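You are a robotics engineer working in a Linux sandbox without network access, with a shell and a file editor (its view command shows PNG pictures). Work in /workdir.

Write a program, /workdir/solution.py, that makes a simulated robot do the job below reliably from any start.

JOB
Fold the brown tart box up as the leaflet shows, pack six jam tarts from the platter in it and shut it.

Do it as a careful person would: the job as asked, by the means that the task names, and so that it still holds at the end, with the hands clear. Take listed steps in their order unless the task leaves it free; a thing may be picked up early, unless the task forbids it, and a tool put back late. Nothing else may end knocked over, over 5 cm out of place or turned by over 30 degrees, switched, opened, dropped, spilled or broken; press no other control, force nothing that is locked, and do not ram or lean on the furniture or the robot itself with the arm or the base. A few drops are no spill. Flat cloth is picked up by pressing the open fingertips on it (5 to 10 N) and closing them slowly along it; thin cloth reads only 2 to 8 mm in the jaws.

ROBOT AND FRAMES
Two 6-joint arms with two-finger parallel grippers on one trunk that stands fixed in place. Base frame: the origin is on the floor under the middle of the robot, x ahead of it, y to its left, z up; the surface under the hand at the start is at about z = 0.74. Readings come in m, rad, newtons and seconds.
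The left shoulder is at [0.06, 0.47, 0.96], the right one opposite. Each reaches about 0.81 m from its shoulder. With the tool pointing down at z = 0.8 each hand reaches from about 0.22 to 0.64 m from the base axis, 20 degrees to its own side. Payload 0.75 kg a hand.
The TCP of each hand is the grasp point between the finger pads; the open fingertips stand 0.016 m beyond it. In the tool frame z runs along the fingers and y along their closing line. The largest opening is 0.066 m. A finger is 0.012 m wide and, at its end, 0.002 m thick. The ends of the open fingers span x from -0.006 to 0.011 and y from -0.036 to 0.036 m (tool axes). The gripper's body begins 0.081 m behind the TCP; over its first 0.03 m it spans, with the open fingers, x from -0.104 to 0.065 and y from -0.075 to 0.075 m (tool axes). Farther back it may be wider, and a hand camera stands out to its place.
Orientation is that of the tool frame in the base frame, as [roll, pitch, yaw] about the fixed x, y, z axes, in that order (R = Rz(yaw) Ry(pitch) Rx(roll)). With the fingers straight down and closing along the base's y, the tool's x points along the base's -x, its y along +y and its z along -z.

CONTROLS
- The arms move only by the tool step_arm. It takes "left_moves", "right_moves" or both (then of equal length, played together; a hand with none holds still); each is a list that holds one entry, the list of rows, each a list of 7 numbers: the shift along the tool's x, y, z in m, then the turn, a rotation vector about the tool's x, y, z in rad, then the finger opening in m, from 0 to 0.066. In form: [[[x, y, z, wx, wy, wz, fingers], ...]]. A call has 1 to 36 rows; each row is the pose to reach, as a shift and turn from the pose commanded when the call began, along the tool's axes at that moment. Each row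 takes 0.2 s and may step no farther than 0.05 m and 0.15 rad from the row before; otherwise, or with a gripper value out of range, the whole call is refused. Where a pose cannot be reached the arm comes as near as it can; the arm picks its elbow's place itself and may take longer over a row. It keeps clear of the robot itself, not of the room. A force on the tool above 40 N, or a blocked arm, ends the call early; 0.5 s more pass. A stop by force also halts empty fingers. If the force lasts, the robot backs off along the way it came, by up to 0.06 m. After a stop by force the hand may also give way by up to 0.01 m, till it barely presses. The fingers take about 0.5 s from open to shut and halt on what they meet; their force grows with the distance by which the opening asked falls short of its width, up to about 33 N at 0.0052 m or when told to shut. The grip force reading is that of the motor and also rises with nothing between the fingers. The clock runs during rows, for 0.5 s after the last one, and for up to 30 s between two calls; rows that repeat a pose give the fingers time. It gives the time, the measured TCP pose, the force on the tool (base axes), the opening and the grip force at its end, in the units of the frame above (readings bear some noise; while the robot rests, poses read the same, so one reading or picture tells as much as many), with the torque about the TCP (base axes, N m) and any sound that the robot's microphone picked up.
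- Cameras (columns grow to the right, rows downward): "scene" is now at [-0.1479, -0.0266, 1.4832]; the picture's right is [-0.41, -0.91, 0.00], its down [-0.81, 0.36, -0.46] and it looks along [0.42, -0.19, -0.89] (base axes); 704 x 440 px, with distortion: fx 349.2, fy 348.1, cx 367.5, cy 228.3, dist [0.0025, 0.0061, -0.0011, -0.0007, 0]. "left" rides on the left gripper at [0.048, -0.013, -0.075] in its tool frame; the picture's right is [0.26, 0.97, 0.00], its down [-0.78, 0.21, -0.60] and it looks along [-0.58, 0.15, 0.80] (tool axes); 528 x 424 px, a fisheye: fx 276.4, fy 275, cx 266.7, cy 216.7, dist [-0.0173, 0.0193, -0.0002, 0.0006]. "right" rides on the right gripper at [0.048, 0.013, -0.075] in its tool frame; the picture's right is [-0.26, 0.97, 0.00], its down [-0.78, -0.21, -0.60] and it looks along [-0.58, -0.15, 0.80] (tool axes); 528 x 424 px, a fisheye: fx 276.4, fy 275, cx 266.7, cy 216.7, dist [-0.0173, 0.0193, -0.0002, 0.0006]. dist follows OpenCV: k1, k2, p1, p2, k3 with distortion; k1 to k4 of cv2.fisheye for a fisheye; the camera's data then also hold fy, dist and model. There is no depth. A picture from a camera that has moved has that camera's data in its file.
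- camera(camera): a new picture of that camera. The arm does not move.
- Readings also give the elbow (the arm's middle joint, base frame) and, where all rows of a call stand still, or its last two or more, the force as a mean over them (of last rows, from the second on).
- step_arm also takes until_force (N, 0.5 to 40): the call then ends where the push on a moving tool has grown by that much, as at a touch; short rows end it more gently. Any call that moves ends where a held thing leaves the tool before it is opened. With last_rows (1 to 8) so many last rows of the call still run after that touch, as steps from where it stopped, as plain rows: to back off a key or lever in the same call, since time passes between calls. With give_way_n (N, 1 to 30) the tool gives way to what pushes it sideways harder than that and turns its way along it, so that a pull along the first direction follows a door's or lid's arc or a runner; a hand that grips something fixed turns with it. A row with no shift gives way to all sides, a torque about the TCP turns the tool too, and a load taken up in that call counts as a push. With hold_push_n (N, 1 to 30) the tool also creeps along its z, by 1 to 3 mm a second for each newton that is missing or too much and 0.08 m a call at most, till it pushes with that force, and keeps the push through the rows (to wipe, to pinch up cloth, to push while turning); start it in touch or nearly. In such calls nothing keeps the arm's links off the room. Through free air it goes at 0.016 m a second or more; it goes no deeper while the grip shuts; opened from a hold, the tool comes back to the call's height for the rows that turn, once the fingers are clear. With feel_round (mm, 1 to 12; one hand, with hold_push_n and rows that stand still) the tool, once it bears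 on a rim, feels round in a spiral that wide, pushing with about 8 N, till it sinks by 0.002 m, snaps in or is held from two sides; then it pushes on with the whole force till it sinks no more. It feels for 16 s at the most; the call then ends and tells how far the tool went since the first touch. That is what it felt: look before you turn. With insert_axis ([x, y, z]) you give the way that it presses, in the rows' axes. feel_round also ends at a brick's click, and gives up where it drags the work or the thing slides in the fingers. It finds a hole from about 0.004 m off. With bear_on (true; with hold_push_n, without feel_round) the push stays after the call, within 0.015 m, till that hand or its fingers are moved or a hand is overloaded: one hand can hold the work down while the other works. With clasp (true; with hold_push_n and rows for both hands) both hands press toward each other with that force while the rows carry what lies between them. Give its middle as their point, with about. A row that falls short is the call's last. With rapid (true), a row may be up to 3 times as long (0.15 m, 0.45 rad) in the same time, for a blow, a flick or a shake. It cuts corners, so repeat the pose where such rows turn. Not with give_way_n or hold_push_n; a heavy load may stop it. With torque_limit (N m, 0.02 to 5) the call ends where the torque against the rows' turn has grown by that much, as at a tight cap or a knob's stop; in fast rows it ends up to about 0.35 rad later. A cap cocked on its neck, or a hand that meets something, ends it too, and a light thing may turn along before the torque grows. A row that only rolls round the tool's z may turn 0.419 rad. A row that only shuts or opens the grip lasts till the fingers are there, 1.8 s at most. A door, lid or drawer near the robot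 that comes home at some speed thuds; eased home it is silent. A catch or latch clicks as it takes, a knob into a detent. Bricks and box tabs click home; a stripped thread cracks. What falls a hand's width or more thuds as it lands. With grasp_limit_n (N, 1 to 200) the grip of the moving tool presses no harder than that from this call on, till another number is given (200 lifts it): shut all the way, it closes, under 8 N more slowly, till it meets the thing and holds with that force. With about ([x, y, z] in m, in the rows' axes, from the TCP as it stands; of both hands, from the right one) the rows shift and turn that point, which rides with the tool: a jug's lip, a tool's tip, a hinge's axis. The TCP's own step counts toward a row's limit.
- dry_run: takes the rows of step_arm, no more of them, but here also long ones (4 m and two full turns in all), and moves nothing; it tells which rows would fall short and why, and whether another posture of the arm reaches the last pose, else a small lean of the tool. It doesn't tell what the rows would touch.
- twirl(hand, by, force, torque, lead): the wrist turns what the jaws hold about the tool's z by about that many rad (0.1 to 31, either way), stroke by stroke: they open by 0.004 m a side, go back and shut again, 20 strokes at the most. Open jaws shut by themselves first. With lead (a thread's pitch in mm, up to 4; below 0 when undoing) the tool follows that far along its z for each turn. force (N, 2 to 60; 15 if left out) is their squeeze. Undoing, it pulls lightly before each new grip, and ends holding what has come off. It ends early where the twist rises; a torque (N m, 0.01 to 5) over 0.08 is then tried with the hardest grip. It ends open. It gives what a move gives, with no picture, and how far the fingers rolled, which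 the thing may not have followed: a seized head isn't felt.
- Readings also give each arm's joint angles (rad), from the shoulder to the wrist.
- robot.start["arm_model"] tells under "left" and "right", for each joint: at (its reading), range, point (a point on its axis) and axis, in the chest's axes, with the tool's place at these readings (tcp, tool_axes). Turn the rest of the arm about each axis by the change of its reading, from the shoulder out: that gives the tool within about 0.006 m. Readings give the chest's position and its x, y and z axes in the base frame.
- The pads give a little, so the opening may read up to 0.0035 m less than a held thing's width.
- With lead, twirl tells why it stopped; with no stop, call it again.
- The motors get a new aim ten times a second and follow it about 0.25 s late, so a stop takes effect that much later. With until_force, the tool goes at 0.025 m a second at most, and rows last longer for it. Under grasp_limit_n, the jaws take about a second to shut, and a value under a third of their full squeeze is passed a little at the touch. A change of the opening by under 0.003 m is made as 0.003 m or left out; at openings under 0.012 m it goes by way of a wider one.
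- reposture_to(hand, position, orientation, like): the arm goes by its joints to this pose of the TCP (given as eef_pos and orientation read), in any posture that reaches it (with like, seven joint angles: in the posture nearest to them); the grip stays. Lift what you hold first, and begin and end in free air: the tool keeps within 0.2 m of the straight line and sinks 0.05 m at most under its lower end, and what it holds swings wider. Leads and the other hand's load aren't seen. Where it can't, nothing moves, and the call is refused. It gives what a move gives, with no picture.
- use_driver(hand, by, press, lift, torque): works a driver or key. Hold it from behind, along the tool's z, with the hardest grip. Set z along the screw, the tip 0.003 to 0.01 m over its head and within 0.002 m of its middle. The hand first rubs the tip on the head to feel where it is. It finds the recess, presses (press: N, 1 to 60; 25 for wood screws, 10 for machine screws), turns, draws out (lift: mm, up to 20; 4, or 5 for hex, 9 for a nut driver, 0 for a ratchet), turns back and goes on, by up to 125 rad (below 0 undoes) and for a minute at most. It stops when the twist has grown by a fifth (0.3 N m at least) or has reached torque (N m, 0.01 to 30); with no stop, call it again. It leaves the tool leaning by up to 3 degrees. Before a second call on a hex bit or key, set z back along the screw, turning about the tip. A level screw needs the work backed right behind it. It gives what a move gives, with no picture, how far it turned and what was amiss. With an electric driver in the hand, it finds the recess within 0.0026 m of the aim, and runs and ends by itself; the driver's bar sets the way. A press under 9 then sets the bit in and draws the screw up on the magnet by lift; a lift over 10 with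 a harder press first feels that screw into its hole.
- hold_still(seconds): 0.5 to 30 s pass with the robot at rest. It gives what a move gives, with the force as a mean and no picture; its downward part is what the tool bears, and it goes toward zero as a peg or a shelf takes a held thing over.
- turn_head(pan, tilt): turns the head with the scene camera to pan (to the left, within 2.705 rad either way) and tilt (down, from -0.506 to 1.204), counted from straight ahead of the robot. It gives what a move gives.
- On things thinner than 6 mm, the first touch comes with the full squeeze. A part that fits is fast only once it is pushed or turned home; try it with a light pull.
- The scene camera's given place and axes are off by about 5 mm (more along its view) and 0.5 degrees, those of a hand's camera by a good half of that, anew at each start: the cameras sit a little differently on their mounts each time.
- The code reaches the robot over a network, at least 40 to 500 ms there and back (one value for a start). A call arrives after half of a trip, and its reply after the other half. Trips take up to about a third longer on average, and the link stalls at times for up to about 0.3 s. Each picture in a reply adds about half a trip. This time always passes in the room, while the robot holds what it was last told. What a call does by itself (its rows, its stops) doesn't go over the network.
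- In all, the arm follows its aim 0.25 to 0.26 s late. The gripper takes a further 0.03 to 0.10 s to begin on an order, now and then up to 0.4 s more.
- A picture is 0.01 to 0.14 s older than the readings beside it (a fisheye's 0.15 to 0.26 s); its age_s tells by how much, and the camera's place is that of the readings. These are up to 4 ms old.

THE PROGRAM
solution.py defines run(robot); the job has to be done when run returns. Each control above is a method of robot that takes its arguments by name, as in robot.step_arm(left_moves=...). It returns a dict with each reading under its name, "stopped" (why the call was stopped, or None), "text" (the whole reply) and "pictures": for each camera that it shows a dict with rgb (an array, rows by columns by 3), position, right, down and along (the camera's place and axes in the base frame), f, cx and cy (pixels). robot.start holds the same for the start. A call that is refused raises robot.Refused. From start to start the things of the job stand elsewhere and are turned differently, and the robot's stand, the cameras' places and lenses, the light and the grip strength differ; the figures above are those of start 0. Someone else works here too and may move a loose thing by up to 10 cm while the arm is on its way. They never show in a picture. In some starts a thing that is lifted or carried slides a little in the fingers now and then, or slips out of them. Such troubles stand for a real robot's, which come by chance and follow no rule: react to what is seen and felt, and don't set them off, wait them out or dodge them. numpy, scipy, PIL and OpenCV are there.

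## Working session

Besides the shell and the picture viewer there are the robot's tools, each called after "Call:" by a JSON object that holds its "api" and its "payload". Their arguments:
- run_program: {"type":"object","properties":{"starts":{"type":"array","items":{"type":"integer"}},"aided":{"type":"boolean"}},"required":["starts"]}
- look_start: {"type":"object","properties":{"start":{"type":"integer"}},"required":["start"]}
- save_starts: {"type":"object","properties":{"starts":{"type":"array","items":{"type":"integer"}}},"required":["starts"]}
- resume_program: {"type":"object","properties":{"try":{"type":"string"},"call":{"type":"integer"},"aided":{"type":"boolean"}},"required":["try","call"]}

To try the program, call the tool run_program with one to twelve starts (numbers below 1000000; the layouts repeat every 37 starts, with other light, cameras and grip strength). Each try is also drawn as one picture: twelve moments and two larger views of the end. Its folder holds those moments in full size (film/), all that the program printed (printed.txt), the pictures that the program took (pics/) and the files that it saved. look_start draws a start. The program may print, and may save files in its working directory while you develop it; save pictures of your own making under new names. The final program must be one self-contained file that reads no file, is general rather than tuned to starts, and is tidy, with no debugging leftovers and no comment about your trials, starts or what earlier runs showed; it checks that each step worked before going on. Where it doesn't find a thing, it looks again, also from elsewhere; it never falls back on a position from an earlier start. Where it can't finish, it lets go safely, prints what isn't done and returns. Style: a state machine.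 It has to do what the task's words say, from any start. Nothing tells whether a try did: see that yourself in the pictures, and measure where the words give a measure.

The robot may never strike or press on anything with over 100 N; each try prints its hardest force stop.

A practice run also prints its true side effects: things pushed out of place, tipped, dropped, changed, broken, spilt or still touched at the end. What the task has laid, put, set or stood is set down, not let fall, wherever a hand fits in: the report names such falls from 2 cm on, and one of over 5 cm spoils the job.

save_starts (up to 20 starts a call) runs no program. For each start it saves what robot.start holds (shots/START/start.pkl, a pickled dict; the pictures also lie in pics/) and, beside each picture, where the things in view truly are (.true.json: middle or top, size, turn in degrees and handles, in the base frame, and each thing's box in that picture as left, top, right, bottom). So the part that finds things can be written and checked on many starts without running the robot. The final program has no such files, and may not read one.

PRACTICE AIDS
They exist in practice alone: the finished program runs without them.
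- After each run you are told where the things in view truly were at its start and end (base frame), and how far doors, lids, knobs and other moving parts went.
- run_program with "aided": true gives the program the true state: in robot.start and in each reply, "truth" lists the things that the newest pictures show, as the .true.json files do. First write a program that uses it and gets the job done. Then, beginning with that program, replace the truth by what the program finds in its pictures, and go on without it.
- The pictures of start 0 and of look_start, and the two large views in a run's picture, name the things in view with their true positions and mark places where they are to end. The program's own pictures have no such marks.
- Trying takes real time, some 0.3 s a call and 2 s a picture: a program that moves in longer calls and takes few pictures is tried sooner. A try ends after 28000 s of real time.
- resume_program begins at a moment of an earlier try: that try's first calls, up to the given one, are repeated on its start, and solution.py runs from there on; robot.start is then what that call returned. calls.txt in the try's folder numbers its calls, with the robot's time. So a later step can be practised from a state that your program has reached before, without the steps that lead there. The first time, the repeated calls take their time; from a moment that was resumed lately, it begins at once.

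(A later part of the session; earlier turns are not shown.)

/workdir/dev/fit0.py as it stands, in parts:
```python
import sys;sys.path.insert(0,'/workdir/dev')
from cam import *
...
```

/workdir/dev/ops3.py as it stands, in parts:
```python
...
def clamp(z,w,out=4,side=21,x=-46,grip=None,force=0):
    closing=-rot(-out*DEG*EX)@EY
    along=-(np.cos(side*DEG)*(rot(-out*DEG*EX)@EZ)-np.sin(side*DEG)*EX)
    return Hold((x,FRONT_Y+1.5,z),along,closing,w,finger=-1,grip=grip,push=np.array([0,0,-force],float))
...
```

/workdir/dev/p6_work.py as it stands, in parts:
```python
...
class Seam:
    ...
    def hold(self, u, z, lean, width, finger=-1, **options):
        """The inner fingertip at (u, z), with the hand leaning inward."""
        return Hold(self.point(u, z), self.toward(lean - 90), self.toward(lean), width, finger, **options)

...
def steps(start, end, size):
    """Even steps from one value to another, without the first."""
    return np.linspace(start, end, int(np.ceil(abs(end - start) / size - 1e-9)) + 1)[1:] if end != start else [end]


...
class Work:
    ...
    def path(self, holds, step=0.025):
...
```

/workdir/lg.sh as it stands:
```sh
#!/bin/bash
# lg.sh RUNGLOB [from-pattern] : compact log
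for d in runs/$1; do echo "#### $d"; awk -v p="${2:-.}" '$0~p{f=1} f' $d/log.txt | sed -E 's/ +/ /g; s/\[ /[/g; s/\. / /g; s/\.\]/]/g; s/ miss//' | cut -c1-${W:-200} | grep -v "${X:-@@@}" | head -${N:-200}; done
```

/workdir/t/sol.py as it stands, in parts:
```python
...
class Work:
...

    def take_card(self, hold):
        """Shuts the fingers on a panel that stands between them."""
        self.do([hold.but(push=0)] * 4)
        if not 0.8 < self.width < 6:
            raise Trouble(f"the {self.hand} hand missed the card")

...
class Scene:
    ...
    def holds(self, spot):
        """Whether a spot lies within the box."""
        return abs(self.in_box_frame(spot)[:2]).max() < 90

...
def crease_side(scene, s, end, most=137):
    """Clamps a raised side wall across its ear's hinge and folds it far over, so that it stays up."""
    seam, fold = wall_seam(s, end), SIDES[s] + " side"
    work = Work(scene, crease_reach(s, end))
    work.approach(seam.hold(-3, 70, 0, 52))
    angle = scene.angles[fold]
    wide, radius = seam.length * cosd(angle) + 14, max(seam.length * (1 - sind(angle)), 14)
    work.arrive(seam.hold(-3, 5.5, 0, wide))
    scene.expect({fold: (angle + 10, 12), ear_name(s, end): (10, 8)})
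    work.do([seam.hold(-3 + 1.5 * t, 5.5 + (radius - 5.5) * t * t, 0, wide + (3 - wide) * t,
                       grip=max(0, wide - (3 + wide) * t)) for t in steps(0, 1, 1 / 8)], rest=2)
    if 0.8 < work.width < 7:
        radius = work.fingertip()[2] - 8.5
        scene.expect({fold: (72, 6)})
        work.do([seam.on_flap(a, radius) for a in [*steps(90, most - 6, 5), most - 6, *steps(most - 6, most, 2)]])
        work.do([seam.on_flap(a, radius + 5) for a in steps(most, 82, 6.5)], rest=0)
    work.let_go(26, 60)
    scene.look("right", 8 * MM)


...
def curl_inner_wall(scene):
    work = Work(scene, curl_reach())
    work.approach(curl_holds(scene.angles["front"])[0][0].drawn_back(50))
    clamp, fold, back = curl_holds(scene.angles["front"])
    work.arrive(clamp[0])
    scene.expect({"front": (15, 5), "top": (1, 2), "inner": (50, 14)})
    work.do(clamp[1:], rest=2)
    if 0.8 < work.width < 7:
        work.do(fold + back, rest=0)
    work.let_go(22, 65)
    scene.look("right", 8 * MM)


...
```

```bash
cd /workdir; python - <<'E'
import sys
sys.path.insert(0,'/workdir/dev'); from ed import *
sub('h','''    def take_card(self, hold):
        """Shuts the fingers on a panel that stands between them."""
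        self.do([hold.but(push=0)] * 4)
        if not 0.8 < self.width < 6:
''','''    def clamp(self, holds):
        """Goes through holds in which the fingers shut, and waits for them.  Returns whether they hold a panel."""
        self.do(holds, rest=2)
        if self.width > 4:
            self.do(holds[-1:] * 3)
        return 0.8 < self.width < 6.5

    def take_card(self, hold):
        """Shuts the fingers on a panel that stands between them."""
        if not self.clamp([hold.but(push=0)] * 3):
''')
sub('k','''    work.do([seam.hold(-3 + 1.5 * t, 5.5 + (radius - 5.5) * t * t, 0, wide + (3 - wide) * t,
                       grip=max(0, wide - (3 + wide) * t)) for t in steps(0, 1, 1 / 8)], rest=2)
    if 0.8 < work.width < 7:
''','''    if work.clamp([seam.hold(-3 + 1.5 * t, 5.5 + (radius - 5.5) * t * t, 0, wide + (3 - wide) * t,
                             grip=max(0, wide - (3 + wide) * t)) for t in steps(0, 1, 1 / 8)]):
''')
sub('k','''    work.do(clamp[1:], rest=2)
    if 0.8 < work.width < 7:
''','''    if work.clamp(clamp[1:]):
''')
E
W=220 N=250 ./lg.sh "151_start5" "== fold_lid" | grep -v "do . move_tart\|spot_tart" | tail -170
```

```text
#### runs/151_start5
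 397 705.0 == fold_lid
 397 705.0 > move_box [405 -155 -0]
 402 717.9 fit sr [99 84] at [425.4 -188.7 -8.3] err [1.4 4.3 0.7] fro89/89 top84/84 inn93/95 bac24/22 fs89/89 ffe89/90 fbe87/86 ns89 nfe89 nbe89/89
 402 717.9 fit sr [99 84] at [425.1 -188.9 -8.2] err [1.1 4.1 0.8] fro89/89 top85/84 inn107/95* bac24/22 fs89/89 ffe89/90 fbe87/86 ns89 nfe89 nbe89/89
 402 717.9 fit sr [99 84] at [425.1 -188.8 -8.2] err [1.1 4.2 0.8] fro89/89 top85/84 inn107/95* bac24/22 fs89/89 ffe89/90 fbe87/86 ns89 nfe103 nbe89/89
 403 722.3 do r slide_box 1691 [-1.9 -0.7 -0.9] w 25.9/26 sq 0 F [2 1 1]
 408 728.8 do r take_card 1365 [1.5 1.6 1.8] w 1.9/0 sq 31 F [3 2 -0]
 409 730.6 do r slide_box 1694 [1.9 -0.7 1 ] w 1.9/0 sq 31 F [-5 -5 3]
 410 733.1 do r let_go 1372 [0.6 1.8 1.5] w 25.9/26 sq 0 F [-0 -0 -2]
 412 733.1 fit sr [99 79] at [405.2 -156.6 -0.2] err [1.2 3.4 0.8] fro89/89 top85/84 inn107/95* bac24/22 fs89/89 ffe89/90 fbe87/86 ns89 nfe89 nbe89/89
 412 733.1 fit sr [99 78] at [405.1 -156.6 -0.2] err [1.1 3.4 0.8] fro89/89 top85/84 inn107/95* bac24/22 fs89/89 ffe89/90 fbe87/86 ns89 nfe100 nbe89/89
 412 733.1 > hold_box_down
 415 740.6 fit sl [100 100] at [404.9 -156.5 -0.3] err [0.9 3.5 0.7] fro89/89 top85/84 inn105/95* bac24/22 fs89/89 ffe89/90 fbe87/86 ns89/89 nfe89/90 nbe89
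 416 743.2 do l hold_box_down 1948 [-1 -1.3 1.5] w 65.9/64 sq 0 F [-3 4 1]
 418 746.1 do l hold_box_down 1949 [-0.2 0.8 0.2] w 65.6/64 sq 0 F [-1 1 21]
 418 746.1 > fold_by_grip
 421 751.1 fit sr [100 63] at [404.2 -156.4 -0.8] err [0.2 3.6 0.2] fro89/90 top85/84 inn105/95* bac24 fs89/89 ffe89/90 fbe87 ns89/89 nfe89 nbe89
 421 751.1 fit sr [100 63] at [404.3 -156.3 -0.8] err [0.3 3.7 0.2] fro89/90 top85/84 inn105/95* bac24 fs89/89 ffe89/90 fbe87 ns89/89 nfe89 nbe88
 422 754.4 do r fold_by_grip 2341 [0.7 2.8 -0.8] w 28.8/28 sq 0 F [5 -1 -2]
 427 761.1 do r take_card 1365 [-0.2 0.6 0.3] w 1.9/0 sq 31 F [-3 0 1]
 429 770.8 do r fold_by_grip 2344 [-1.4 -1.7 -0.3] w 1.9/0 sq 31 F [-5 1 2]
 430 773.4 do r let_go 1372 [-1.2 -0.6 -0.8] w 27.8/28 sq 0 F [-4 2 1]
 432 773.4 fit sr [100 79] at [403.3 -157.4 -0.4] err [0.3 3.6 0.6] fro89/89 top85/84 inn105/95* bac28 lid-3/-1 fla-4/-4 fs89/89 ffe89 fbe87 fw53/55 ns89/89 nfe89 nbe89
 432 773.4 == fold_lid
 432 773.4 > hold_box_down
 432 773.4 > fold_by_grip
 435 783.0 fit sr [100 77] at [402.8 -157.6 -0.6] err [-0.2 3.4 0.4] fro89/89 top85/84 inn105/95* bac28 lid-3/-1 fla-4/-4 fs89/89 ffe89 fbe86 fw54 ns89/89 nfe89 nbe89
 435 783.0 fit sr [100 77] at [402.8 -157.6 -0.6] err [-0.2 3.4 0.4] fro89/89 top85/84 inn105/95* bac28 lid-3/-1 fla-4/-4 fs89/89 ffe89 fbe86 fw54 ns89/89 nfe89 nbe89
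 436 786.6 do r fold_by_grip 2341 [-0.9 0.4 0.1] w 27.8/28 sq 0 F [1 -1 1]
 438 789.8 do r take_card 1365 [-0.5 -0.2 -0.3] w 1.9/0 sq 31 F [0 -1 2]
 440 799.3 do r fold_by_grip 2344 [-0.8 -0.6 -0.1] w 1.9/0 sq 31 F [-2 1 1]
 441 801.8 do r let_go 1372 [-1.3 0.8 -0.1] w 27.8/28 sq 0 F [-1 1 1]
 443 801.8 fit sr [100 64] at [402 -157.7 -0.7] err [-0 3.3 0.3] fro89/89 top86/84 inn104/95* bac28 lid-3/-4 fla-14/-14 fs89/89 ffe89 fbe86 fw54 ns89/89 nfe89 nbe89 nw52/54
 443 801.8 fit sr [100 62] at [402 -157.7 -0.7] err [-0 3.3 0.3] fro89/89 top86/84 inn104/95* bac28 lid-3/-4 fla-14/-14 fs89/89 ffe89 fbe86 fw47 ns89/89 nfe89 nbe89 nw52/54
 443 801.8 == fold_lid
 443 801.8 > hold_box_down
 443 801.8 > fold_by_grip
 446 808.3 fit sr [100 91] at [402.3 -157.5 -0.7] err [0.3 3.5 0.3] fro89/89 top86/84 inn104/95* bac29 lid-4/-4 fla-15/-14 fs89/89 ffe89 fbe86 fw54 ns89/89 nfe89/90 nbe89 nw51
 447 811.2 do r fold_by_grip 2341 [-1.3 2.1 0.9] w 27.8/28 sq 0 F [3 -1 -2]
 452 817.6 do r take_card 1365 [-0.5 -0.6 -1.1] w 1.9/0 sq 32 F [-1 -0 2]
 454 826.7 do r fold_by_grip 2344 [-1.7 -0.2 -0.6] w 1.9/0 sq 31 F [-3 1 1]
 455 829.2 do r let_go 1372 [-1.1 -0.1 -0.2] w 27.8/28 sq 0 F [-1 0 -2]
 457 829.2 fit sr [100 84] at [402.4 -157.5 -1.1] err [0.4 3.5 0.9] fro89/89 top86/84 inn104/95* bac13 fla48/49 fs89/89 ffe89/90 fbe86 fw54 ns89/89 nfe89/90 nbe89 nw51
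 457 829.2 == fold_lid
 457 829.2 > hold_box_down
 457 829.2 > hem_wing 1
 460 835.7 fit sr [100 84] at [403.5 -157.1 -1.1] err [1.5 3.9 0.9] fro89/89 top86/84 inn104/95* bac12 fla48/49 fs89/89 ffe89/90 fbe86 fw54/55 ns89/89 nfe89/90 nbe89 nw51
 460 835.7 fit sr [100 85] at [403.6 -157.1 -1.1] err [1.6 3.9 0.9] fro89/89 top86/84 inn104/95* bac12 fla48/49 fs89/89 ffe89/90 fbe86 fw54/55 ns86/89 nfe89/90 nbe89 nw51
 461 840.9 do r hem_wing 2369 [-2.2 0.6 -1.1] w 65.9/66 sq 0 F [-1 -0 1]
 462 848.7 do r hem_wing 2371 [1.3 0.8 1 ] w 16.6/16 sq 0 F [0 -1 18]
 463 853.8 do r hem_wing 2374 [-1.3 1.6 -0 ] w 60.5/60 sq 0 F [-0 0 -2]
 465 853.8 fit sr [98 98] at [402 -158 -1.9] err [2 4 0.1] fro89/89 top86/84 inn104/95* fla48 fs89/89 ffe89 fbe86/86 fw88/88 ns89/89 nfe89 nbe89 nw50
 465 853.8 == fold_lid
 465 853.8 > hold_box_down
 465 853.8 > hem_wing -1
 468 857.9 fit sr [97 86] at [401 -157.9 -1.6] err [1 4.1 0.4] fro89/89 top86/84 inn104/95* fla48/48 fs89/89 ffe89 fbe86 fw88 ns89/89 nfe89/90 nbe89 nw51/54
 469 862.1 do r hem_wing 2369 [-2.3 -1.6 0.8] w 65.6/66 sq 0 F [1 0 2]
 470 870.1 do r hem_wing 2371 [-2.4 -2.3 0.3] w 16.3/15 sq 0 F [-2 -2 23]
 471 875.5 do r hem_wing 2374 [-0.5 -0 0.2] w 59.8/60 sq 0 F [-1 -1 -2]
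 473 875.5 fit sr [100 92] at [400.4 -157.7 -1.6] err [0.4 4.3 0.4] fro89/89 top86/84 inn104/95* fla48/48 fs89 ffe89 fbe86 fw87 ns89/89 nfe89/90 nbe89 nw90/92
 473 875.5 == fold_lid
 473 875.5 > hold_box_down
 473 875.5 > fold_by_grip
 476 880.7 fit sr [100 71] at [400.8 -158.5 -1.8] err [0.8 3.5 0.2] fro89/89 top86/84 inn104/95* fla48/48 fs89/89 ffe89 fbe86 fw87/88 ns89/89 nfe89/90 nbe89 nw90
 476 880.7 fit sr [100 71] at [400.9 -158.7 -1.8] err [0.9 3.3 0.2] fro89/89 top86/84 inn105/95* fla48/48 fs89/89 ffe89 fbe86 fw87/88 ns89/89 nfe89/90 nbe89 nw90
 476 880.7 fit sr [100 71] at [400.9 -158.5 -1.8] err [0.9 3.5 0.2] fro89/89 top86/84 inn104/95* fla48/48 fs89/89 ffe89 fbe86 fw87/88 ns88/89 nfe90/90 nbe89 nw90
 476 880.7 fit sr [100 72] at [400.9 -158.5 -1.7] err [0.9 3.5 0.3] fro89/89 top86/84 inn104/95* fla48/48 fs89/89 ffe89 fbe86 fw87/88 ns89/89 nfe90/90 nbe89 nw90
 477 886.5 do r fold_by_grip 2341 [-1.6 1.7 -1.4] w 27.8/28 sq 0 F [1 -0 0]
 482 893.1 do r take_card 1365 [0.1 1 -0.3] w 1.9/0 sq 31 F [-0 -1 2]
 483 899.6 do r fold_by_grip 2344 [-1 -0.9 -0.3] w 1.9/0 sq 31 F [1 0 2]
 484 902.2 do r let_go 1372 [-2.2 -1.1 -2 ] w 27.8/28 sq 0 F [-1 -0 -2]
 486 902.2 fit sr [100 87] at [400.7 -159.1 -2.4] err [1.7 3.9 0.6] fro89/89 top86/84 inn104/95* bac18 fla48/48 fs89/89 ffe89 fbe86 fw86/88 ns89/89 nfe89 nbe89 nw90
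 486 902.2 == fold_lid
 486 902.2 > hold_box_down
 486 902.2 > hem_wing 1
 489 907.3 fit sr [100 99] at [400.8 -158.4 -2.3] err [1.8 4.6 0.7] fro89/89 top86/84 inn104/95* bac18 fla48/48 fs89/89 ffe89/90 fbe86 fw87/88 ns89/89 nfe89 nbe89 nw90
 490 911.4 do r hem_wing 2369 [-2.3 0.4 -1.8] w 59.8/60 sq 0 F [-3 -1 2]
 491 918.3 do r hem_wing 2371 [2.1 1.3 1.4] w 15.4/15 sq 3 F [2 -1 18]
 492 923.6 do r hem_wing 2374 [-0.7 1.9 -1.6] w 60.2/60 sq 0 F [-0 -0 -2]
 494 923.6 fit sr [100 99] at [401 -159.7 -2.5] err [2 3.3 0.5] fro89/89 top86/84 inn104/95* fla48/48 fs89/89 ffe89/90 fbe86 fw96/97 ns89/89 nfe89 nbe89 nw90
 494 923.6 == fold_lid
 494 923.6 > hold_box_down
 494 923.6 > fold_by_grip
 497 930.3 fit sr [100 68] at [400.1 -159.4 -2.4] err [1.1 3.6 0.6] fro89/89 top86/84 inn104/95* fla48/48 fs89/89 ffe89 fbe86 fw96/97 ns89/89 nfe89 nbe89 nw90
 497 930.3 fit sr [100 68] at [400.2 -159.5 -2.4] err [1.2 3.5 0.6] fro89/89 top86/84 inn104/95* fla48/48 fs89/89 ffe89 fbe86 fw96/97 ns88/89 nfe89 nbe89 nw90
 498 933.9 do r fold_by_grip 2341 [0.5 0.7 -0.7] w 28.2/28 sq 0 F [1 -0 1]
 502 939.3 do r take_card 1365 [0.1 -0.3 -0.2] w 1.9/0 sq 31 F [-3 1 1]
 503 945.9 do r fold_by_grip 2344 [0.1 -2 -0.8] w 1.9/0 sq 31 F [0 -0 2]
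 504 948.4 do r let_go 1372 [-0.3 0.1 -1.1] w 27.8/28 sq 0 F [-0 -0 -2]
 506 948.4 fit sr [100 90] at [399.6 -159.9 -2.6] err [0.6 3.1 0.4] fro89/89 top86/84 inn104/95* bac16 fla48/48 fs89/89 ffe89 fbe86 fw96/96 ns89/89 nfe89 nbe89 nw90
 506 948.4 == fold_lid
 506 948.4 == pack_tarts
 507 952.7 do l lift_off 1376 [-2.4 0.7 -1.7] w 65.9/64 sq 0 F [3 -4 -1]
 507 952.7 == count_tarts
 510 968.4 fit s [100] at [399.2 -159.3 -2.6] err [0.2 3.7 0.4] fro89 top86 inn104 bac16/16 fla48/48 fs89 ffe89 fbe86/87 fw95/96 ns89/89 nfe89 nbe89/89 nw90/92
 511 968.4 == place_tart
 511 968.4 > move_tart
 523 994.2 == place_tart
 523 994.2 > move_tart
 537 1017.7 == place_tart
 537 1017.7 > move_tart
 551 1041.3 == place_tart
 551 1041.3 > move_tart
 565 1065.9 == place_tart
 565 1065.9 > move_tart
 580 1095.7 == place_tart
 580 1095.7 > move_tart
 594 1123.1 == place_tart
 594 1123.1 > move_tart
 606 1148.1 == place_tart
 606 1148.1 == count_tarts
 608 1154.0 fit s [100] at [397.9 -154.3 -3.6] err [-0.1 2.7 0.4] fro89 top86 inn104 bac16/15 fla48/48 fs89 ffe89 fbe86/87 fw95/96 ns89/89 nfe89 nbe89/75* nw90/92
 609 1154.0 == shut_lid
 609 1154.0 > hold_box_down
 612 1160.7 fit sl [100 97] at [398.3 -153.8 -3.8] err [0.3 3.2 0.2] fro89/89 top86/84 inn104/95* bac16 fla48/48 fs89/89 ffe89 fbe86 fw95 ns89/89 nfe89 nbe89/75* nw90
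 613 1163.4 do l hold_box_down 1948 [-2.1 0.1 -0.7] w 65.9/64 sq 0 F [-3 3 1]
 618 1169.7 do l hold_box_down 1949 [-0.4 0 0.6] w 65.9/64 sq 0 F [-3 4 19]
 618 1169.7 > swing_lid_over
 621 1175.8 fit sr [100 18] at [397.8 -153.3 -3.9] err [-0.2 3.7 0.1] fro89/90 top86/84 inn104/95* bac16 fla48/48 fs89 ffe89 fbe86 fw95/96 ns89/89 nfe89 nbe89 nw90/92
 621 1175.8 fit s [100] at [397.9 -153.3 -3.9] err [-0.1 3.7 0.1] fro89/90 top86/84 inn104/95* bac16 fla48/48 fs89 ffe89 fbe86 fw95/96 ns89/89 nfe89 nbe89 nw90/92
 622 1178.8 do r swing_lid_over 2432 [-1.1 -0.2 -1.1] w 24.3/24 sq 0 F [1 -0 1]
 627 1189.8 do r swing_lid_over 2434 [-5.3 12.7 5.4] w 24.3/24 sq 0 F [-3 2 4]
 628 1192.1 do l lift_off 1376 [0.4 1 -0.2] w 65.9/64 sq 0 F [3 -3 -2]
 629 1193.6 do r swing_lid_over 2436 [-2.2 3.3 1.4] w 24.3/24 sq 0 F [-3 -2 2]
 633 1203.6 fit sl [21 7] at [398.8 -153.7 -4 ] err [1.8 28.3 5 ] fro89/89 top86/84 inn104/95* bac89/38* lid58/123* fla47/49 fs89/89 ffe89 fbe86 fw95/102* ns89/89 nfe89 nbe89 nw90/101*
 633 1203.6 fit s [23] at [398.8 -153 -4 ] err [1.8 29 5 ] fro89/89 top86/84 inn104/95* bac90/38* lid69/123* fla48/49 fs89/89 ffe89 fbe86 fw95/102* ns89/89 nfe89 nbe89 nw90/101*
 633 1203.6 fit sl [60 80] at [398.3 -179 -8.8] err [1.3 3 0.2] fro89/89 top86/84 inn104/95* bac90/38* lid72/123* fla50/49 fs89/89 ffe89 fbe86 fw95/102* ns89/89 nfe89 nbe89 nw90/101*
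 633 1203.6 fit sl [19 13] at [399.3 -153.3 -4 ] err [2.3 28.7 5 ] fro89/89 top86/84 inn104/95* bac77/38* lid66/123* fla49/49 fs89/89 ffe89 fbe86 fw95/102* ns89/89 nfe89 nbe89 nw90/101*
 633 1203.6 fit sl [67 55] at [396.6 -181 -10.6] err [-0.4 1 -1.6] fro89/89 top86/84 inn104/95* bac98/38* lid79/123* fla68/49* fs89/89 ffe89 fbe86 fw95/102* ns89/89 nfe89 nbe89 nw90/101*
 633 1203.6 PRINT Trying again, as the box isn't where it was.
 637 1214.0 fit s [64] at [397.5 -178.3 -8.8] err [0.5 3.7 0.2] fro89/89 top86/84 inn104/95* bac90/38* lid72/123* fla50/49 fs89/89 ffe89 fbe86 fw95 ns90/89 nfe89 nbe89 nw90/102*
 637 1214.0 fit s [65] at [396.4 -180.1 -8.1] err [-0.6 1.9 0.9] fro88/89 top87/84 inn105/95* bac90/38* lid72/123* fla50/49 fs89/89 ffe89 fbe86 fw95 ns90/89 nfe89 nbe89 nw90/102*
 637 1214.0 fit s [64] at [397.5 -178.4 -8.9] err [0.5 3.6 0.1] fro89/89 top86/84 inn104/95* bac90/38* lid73/123* fla50/49 fs89/89 ffe89 fbe86 fw95 ns90/89 nfe89 nbe89 nw90/102*
 637 1214.0 fit s [65] at [396.3 -180.2 -8.2] err [-0.7 1.8 0.8] fro88/89 top87/84 inn105/95* bac89/38* lid73/123* fla50/49 fs89/89 ffe89 fbe86 fw95 ns90/89 nfe89 nbe89 nw90/102*
 637 1214.0 == check_lid
 642 1227.4 fit s [74] at [398.7 -177.7 -8.2] err [1.7 4.3 0.8] fro89 top86 inn104 bac87/38* lid82/123* fla92/49* fs89 ffe89 fbe86 fw95 ns90/89 nfe89 nbe89 nw90/102*
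 642 1227.4 fit s [72] at [398.6 -180.8 -10.6] err [1.6 1.2 -1.6] fro89 top86 inn104 bac87/38* lid82/123* fla90/49* fs89 ffe89 fbe86 fw95 ns90/89 nfe89 nbe89 nw90/102*
 642 1227.4 fit s [76] at [397.8 -177.4 -8.3] err [0.8 4.6 0.7] fro89 top86 inn104 bac82/38* lid83/123* fla89/49* fs89 ffe89 fbe86 fw95 ns90/89 nfe89 nbe89 nw90/102*
 642 1227.4 fit s [71] at [398.2 -180.1 -10.7] err [1.2 1.9 -1.7] fro89 top86 inn104 bac83/38* lid82/123* fla89/49* fs89 ffe89 fbe86 fw95 ns90/89 nfe89 nbe89 nw90/102*
 642 1227.4 fit s [77] at [398 -177.5 -8.1] err [1 4.5 0.9] fro89 top86 inn104 bac81/38* lid85/123* fla89/49* fs89 ffe89 fbe86 fw95 ns90/89 nfe89 nbe89 nw90/102*
 645 1235.6 fit sl [74 84] at [399.2 -178 -8.4] err [2.2 4 0.6] fro90/89 top87/84 inn104/95* bac86/38* lid83/123* fla89/49* fs90/89 ffe89 fbe86 fw95 ns89/89 nfe88 nbe89 nw90/102*
 645 1235.6 fit sl [75 84] at [398.7 -178.3 -8.6] err [1.7 3.7 0.4] fro89/89 top87/84 inn105/95* bac86/38* lid83/123* fla89/49* fs90/89 ffe88 fbe86 fw95 ns89/89 nfe88 nbe89 nw91/102*
 645 1235.6 fit sl [75 84] at [399.2 -178 -8.4] err [2.2 4 0.6] fro90/89 top87/84 inn105/95* bac87/38* lid82/123* fla89/49* fs90/89 ffe88 fbe86 fw95 ns89/89 nfe88 nbe89 nw90/102*
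 645 1235.6 fit sl [76 84] at [398.8 -178.2 -8.6] err [1.8 3.8 0.4] fro89/89 top87/84 inn105/95* bac87/38* lid82/123* fla89/49* fs90/89 ffe88 fbe86 fw95 ns89/89 nfe88 nbe89 nw90/102*
 645 1235.6 fit sl [73 83] at [398.8 -177.8 -8.4] err [1.8 4.2 0.6] fro89/89 top87/84 inn104/95* bac87/38* lid81/123* fla88/49* fs90/89 ffe88 fbe86 fw95 ns89/89 nfe88 nbe89 nw90/102*
 646 1246.5 do l press_lid_again 2483 [0.5 -0.8 0.3] w 49.9/50 sq 0 F [1 -1 -2]
 646 1246.5 == check_lid
 649 1251.6 fit s [100] at [397.3 -186.7 -6.8] err [0.3 3.3 0.2] fro89 top87 inn105 bac43/33* lid68/79* fla61/49* fs90 ffe89 fbe86 fw95 ns89/89 nfe88 nbe89/104* nw90/92
 649 1251.6 == count_tarts
 650 1251.6 fit s [100] at [397.7 -186.8 -6.6] err [0.7 3.2 0.4] fro89 top87 inn105 bac40/33* lid72/79* fla57/49* fs89 ffe89 fbe86 fw95 ns89/89 nfe88 nbe89/104* nw91/92
 651 1251.6 == shut_lid
 651 1251.6 > hold_box_down
 654 1260.0 fit sl [100 98] at [398.4 -187 -6.4] err [1.4 3 0.6] fro89/89 top87/84 inn105/95* bac38 lid73 fla56/49* fs89/89 ffe88 fbe86 fw95 ns89/89 nfe88 nbe89 nw91/92
 655 1263.3 do l hold_box_down 1948 [-2.4 -2.5 0.8] w 65.9/64 sq 0 F [-4 4 1]
 660 1269.6 do l hold_box_down 1949 [1.7 0.6 0.6] w 65.9/64 sq 0 F [-0 0 19]
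 660 1269.6 > swing_lid_over
 663 1273.6 fit sr [100 91] at [398.9 -187.4 -6.4] err [1.9 2.6 0.6] fro89/89 top87/84 inn105/95* bac36 lid76/79 fla52/49 fs89/89 ffe88 fbe86 fw95/97 ns89/89 nfe88 nbe88 nw91
 664 1276.1 do r swing_lid_over 2432 [-0.7 0.1 -0.2] w 24.3/24 sq 0 F [0 -1 2]
 665 1278.9 do r swing_lid_over 2434 [1.1 0.8 0.3] w 24.3/24 sq 0 F [-3 -2 2]
 666 1281.3 do l lift_off 1376 [1.9 2.2 -0.9] w 65.9/64 sq 0 F [4 -3 -1]
 667 1282.8 do r swing_lid_over 2436 [1.4 -0.6 0.7] w 24.3/24 sq 0 F [-3 -3 2]
 671 1292.6 fit sl [73 55] at [399.4 -187.1 -6.5] err [2.4 2.9 0.5] fro89/89 top87/84 inn105/95* bac91/56* lid68/103* fla52/49 fs89/89 ffe88 fbe86/172* fw95/99 ns89/89 nfe88 nbe88 nw91/99*
 671 1292.6 fit sl [73 55] at [399.1 -187.6 -7.1] err [2.1 2.4 -0.1] fro89/89 top87/84 inn105/95* bac91/56* lid68/103* fla52/49 fs89/89 ffe88 fbe86/172* fw95/99 ns89/89 nfe88 nbe88 nw91/99*
 672 1297.3 do l swing_lid_over 2441 [0 -0.9 1.5] w 40.0/40 sq 0 F [-4 5 -1]
 677 1303.4 do l swing_lid_over 2442 [0.5 -0.3 -0.9] w 40.0/40 sq 0 F [1 -1 2]
 678 1304.9 do r swing_lid_over 2443 [0.2 -2.4 0.6] w 24.3/24 sq 0 F [3 3 -1]
```

```bash
cd /workdir; cat src/m_lid.py
```

```text
# ---------------------------------------------------------------- the lid's wings and flap

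RAISED = {"back": 25, "lid": -2}        # about how the lid stands once its crease is broken


def brace_reach(lean=26):
    """The left fingertips, wide apart, on the front wall's top."""
    point = (-20, 100.5 - 5.15 * cosd(lean), 46 + 5.15 * sind(lean))
    hold = Hold(point, (0, -sind(lean), -cosd(lean)), EX, 64, push=PIN)
    return Reach("left", [hold.drawn_back(70), hold], ways=(-1,))


def held_fold(panel, point, along, angles, stages):
    """Holds that grip a panel as it stands and carry it through stages of the folds."""
    holds = [on_panel(panel, angles, point, along)]
    for stage in stages:
        total = sum(abs(stage[fold] - angles.get(fold, 0)) for fold in stage)
        for t in [*steps(0, 1, 6 / max(total, 6)), 1]:
            part = {fold: (1 - t) * angles.get(fold, 0) + t * stage[fold] for fold in stage}
            holds.append(on_panel(panel, {**angles, **part}, point, along))
        angles = {**angles, **stage}
    return holds


def wing_twist(s):
    """Folding a wing in the air, from its end, far enough for it to be hemmed."""
    wing = SIDES[s] + " wing"
    return lambda angles: held_fold(wing, (s * (WING_X + 26), -310, 0), (-sind(10), cosd(10), 0), angles,
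                                    [{"back": 45, wing: 10}, {wing: 114}, {wing: 57, "back": angles["back"]}])


def flap_fold(angles):
    """Folding the flap only so far that it will still press on the front wall and keep the lid shut."""
    return held_fold("flap", (20, -355, 0), EY, angles,
                     [{"flap": 40}, {"back": 10, "flap": 75}, {"flap": 102}, {"flap": 56, "back": 14}])


def lid_lift(angles):
    """Raising the lid by its far wing, so that it stands off the table."""
    return held_fold("far wing", (WING_X + 20, -255, 0), (-cosd(50), sind(50), 0), angles, [{"back": 88}, {"back": 24}])


def held_reach(holds):
    first = holds[0].opened(28)
    return Reach("right", [first.drawn_back(50), first] + holds[4::5])


def fold_by_grip(scene, holds_for, results):
    """Grips a panel of the lid, carries it through its holds and lets go; `results` are the folds to expect."""
    work = Work(scene, held_reach(holds_for(scene.angles)))
    work.approach(holds_for(scene.angles)[0].opened(28).drawn_back(50))
    holds = holds_for(scene.angles)
    work.arrive(holds[0].opened(28))
    work.take_card(holds[0])
    scene.expect(results)
    work.carry(holds[1:])
    work.let_go(28, 55)
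    scene.look("right", 3 * MM)


def hem_hold(s, angle, push=PIN, z=3.5, extra=0):
    """One fingertip pins the lid, the other presses the wing over."""
    skew = -20 * (s > 0)
    tip, edge = (radius * heading(angle) + 1.5 * heading(angle - 90) + (40, -1.5) for radius in (25, 35.5))
    lean = min(np.arctan2(tip[1], tip[0]) / DEG, np.interp(angle, (70, 120), (4, 36)))
    width = (edge if angle < 90 + lean else tip) @ heading(lean)
    hold = Seam(s * WING_X, -255, s * EX).hold(-40, z + 5 * abs(sind(skew)), lean, min(66, width + extra), push=push)
    return hold.swung(hold.middle, hold.axes[:, 1], skew)


def hem_reach(s):
    return Reach("right", [hem_hold(s, 57, 0, 110, 9), hem_hold(s, 57, extra=9), hem_hold(s, 120), hem_hold(s, 174)])


def hem_wing(scene, s, most):
    """Presses a wing nearly flat onto the lid, so that it stays square and finds its way into the tray."""
    wing = SIDES[s] + " wing"
    work = Work(scene, hem_reach(s))
    work.approach(hem_hold(s, scene.angles[wing], 0, 110, 9))
    angle = min(scene.angles[wing], 85)
    work.do([hem_hold(s, angle, 0, 8, 9)], step=0.012)
    scene.expect({"back": (1, 4), "lid": (0, 2)})
    work.do([hem_hold(s, angle, 0, 4, 9)] + [hem_hold(s, angle, extra=9)] * 2
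            + [hem_hold(s, a) for a in steps(angle, most, 4)], rest=2)
    scene.expect({wing: (90, 9)})
    work.do([hem_hold(s, a) for a in steps(most, 85, 7)]
            + [hem_hold(s, 85, push, z, 9) for push, z in ((PIN / 2, 3.5), (0, 6), (0, 100))], rest=2)
    scene.look("right", 3 * MM)


LID_REACHES = ([brace_reach(), held_reach(flap_fold(RAISED)), held_reach(lid_lift({"far wing": 92}))]
               + [reach for s in SIDES for reach in (held_reach(wing_twist(s)(RAISED)), hem_reach(s))])

# ---------------------------------------------------------------- shutting the lid
# `swing` is the lid's whole turn from flat: 90 when upright and 180 when shut.

CLEAR_OF_FLAP = 40      # how far the left hand leans out for the flap to pass it


def lid_frame(swing, bent=0):
    """The lid's hinge, the way along the lid and its outer face's normal; the back wall rises first."""
    back = min(swing - bent, 90)
    return (np.array([0, BACK_Y - 43.4 * cosd(back), 1.5 + 43.4 * sind(back)]),
            np.array([0, -cosd(swing), sind(swing)]), np.array([0, -sind(swing), -cosd(swing)]))


def behind_lid(swing, gap=0, bent=0):
    """The right fingertips pushing the lid from behind; its own hinge may be bent already."""
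    (hinge, along, normal), dip = lid_frame(swing, bent), np.interp(swing, (20, 180), (38, 85))
    radius, x = np.interp(swing, (110, 150), (168, 130)), np.interp(swing, (90, 150), (0, 40))
    fingers = unit([-np.tan(10 * DEG), cosd(dip), -sind(dip)])
    gap += (1.5 + (193.5 - radius) * np.tan(np.clip(dip + 22 - swing, 0, 50) * DEG)
            + 5 * abs(tool_axes(fingers, EX)[:, 0] @ normal))
    return Hold(hinge + radius * along + x * EX + gap * normal, fingers, EX, 24)


def over_flap(swing, radius, gap=0, push=0, width=40):
    """One left fingertip on the lid, the other in front of the flap at a radius from the lid's hinge."""
    (hinge, along, normal), (fingers, closing) = lid_frame(swing), leaning(20, 12)
    tip = hinge + (radius - width * closing @ along) * along + (2.5 + gap) * normal - 35 * EX
    return Hold(tip, fingers, closing, width, -1, push=push)


def backstop(gap):
    return Hold((-30, BACK_Y - 6.2 - gap, 32), (0, sind(25), -cosd(25)), EX, 60)


def shut_reaches(first=12, bent=0):
    """The right hand behind the lid, the left one over the flap, the right one behind the back wall."""
    behind = [behind_lid(a, 0, bent) for a in np.linspace(first, 158, 5)]
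    return [Reach("right", [behind[0].drawn_back(50)] + behind),
            Reach("left", [over_flap(158, 224, 8).moved((0, 15, 25)), over_flap(165, 222), over_flap(172, 178),
                           over_flap(180, 214)]),
            Reach("right", [backstop(15).drawn_back(60), backstop(0)])]


def swing_lid_over(scene):
    """The right hand swings the lid over, the left one takes it, the right one backs the box; returns both."""
    bent = max(0, scene.angles["lid"])
    first = max(12, scene.angles["back"] + bent - 8)
    reaches = shut_reaches(first, bent)
    right = Work(scene, reaches[0])
    right.approach(reaches[0].holds[0])
    right.arrive(reaches[0].holds[1])
    scene.expect({"back": (90, 1.5 + bent / 10), "lid": (68, 5), "flap": (scene.angles["flap"], 6)})
    right.do([behind_lid(a, 0, bent) for a in steps(first, 146, 5)])
    scene.let_box_go()
    right.do([behind_lid(a) for a in steps(146, 158, 4)])
    left = Work(scene, reaches[1])
    left.approach(reaches[1].holds[0])
    if scene.angles["back"] + scene.angles["lid"] < 148:
        raise Trouble("the lid didn't come over")
    left.arrive(over_flap(158, 224, 8))
    left.do([over_flap(a, 222) for a in (158, 162, 165)])
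    right.do([behind_lid(158, 15), behind_lid(158).moved((0, -40, 50))])
    scene.expect({"lid": (76, 3)})
    right = Work(scene, reaches[2])
    right.approach(reaches[2].holds[0], look=False)
    right.arrive(backstop(8))
    right.do([backstop(0)])
    return left, right


def tuck_flap(left):
    """Bends the flap in and lowers it behind the front wall; True once it is in."""
    offset = np.zeros(3)
    for radius in (188, 185, 182, 179):
        for r in (radius + 12, radius + 3, radius, radius)[2 * (radius < 188):]:
            hold = over_flap(165, r)
            left.do([hold.moved(offset)], step=0.005)
            offset = np.clip(offset + 0.9 * (hold.middle - left.fingertip()) * (1, 1, 0), -25, 25)
        left.do([over_flap(a, radius).moved(offset) for a in steps(165, 172.5, 1.1)])
        if left.fingertip()[2] < left.last.middle[2] + 6:
            return True
        left.do([over_flap(165, radius).moved(offset)], step=0.01)
    return False


def press_lid_home(left, swing=172.5):
    left.do([over_flap(swing, 214)], step=0.008)
    left.do([over_flap(a, 214) for a in steps(swing, 180, 2)] + [over_flap(180, 214, push=20)] * 2, rest=2)
    left.do([over_flap(180, 214, 3), over_flap(180, 214, 3).moved((0, 30, 80))], rest=2)


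def on_lid(z, push=0):
    """The left fingertips on the lid's front end."""
    return Hold((-35, 70, z), (sind(12), -sind(20), -cosd(20)), EX, 50, push=push)


def lid_press_reach():
    return Reach("left", [on_lid(150).moved(50 * EY), on_lid(85), on_lid(44)])


def press_lid_again(work):
    work.do([on_lid(85), on_lid(46)] + [on_lid(44, 20)] * 2 + [on_lid(48), on_lid(110)], rest=2, step=0.012)
```

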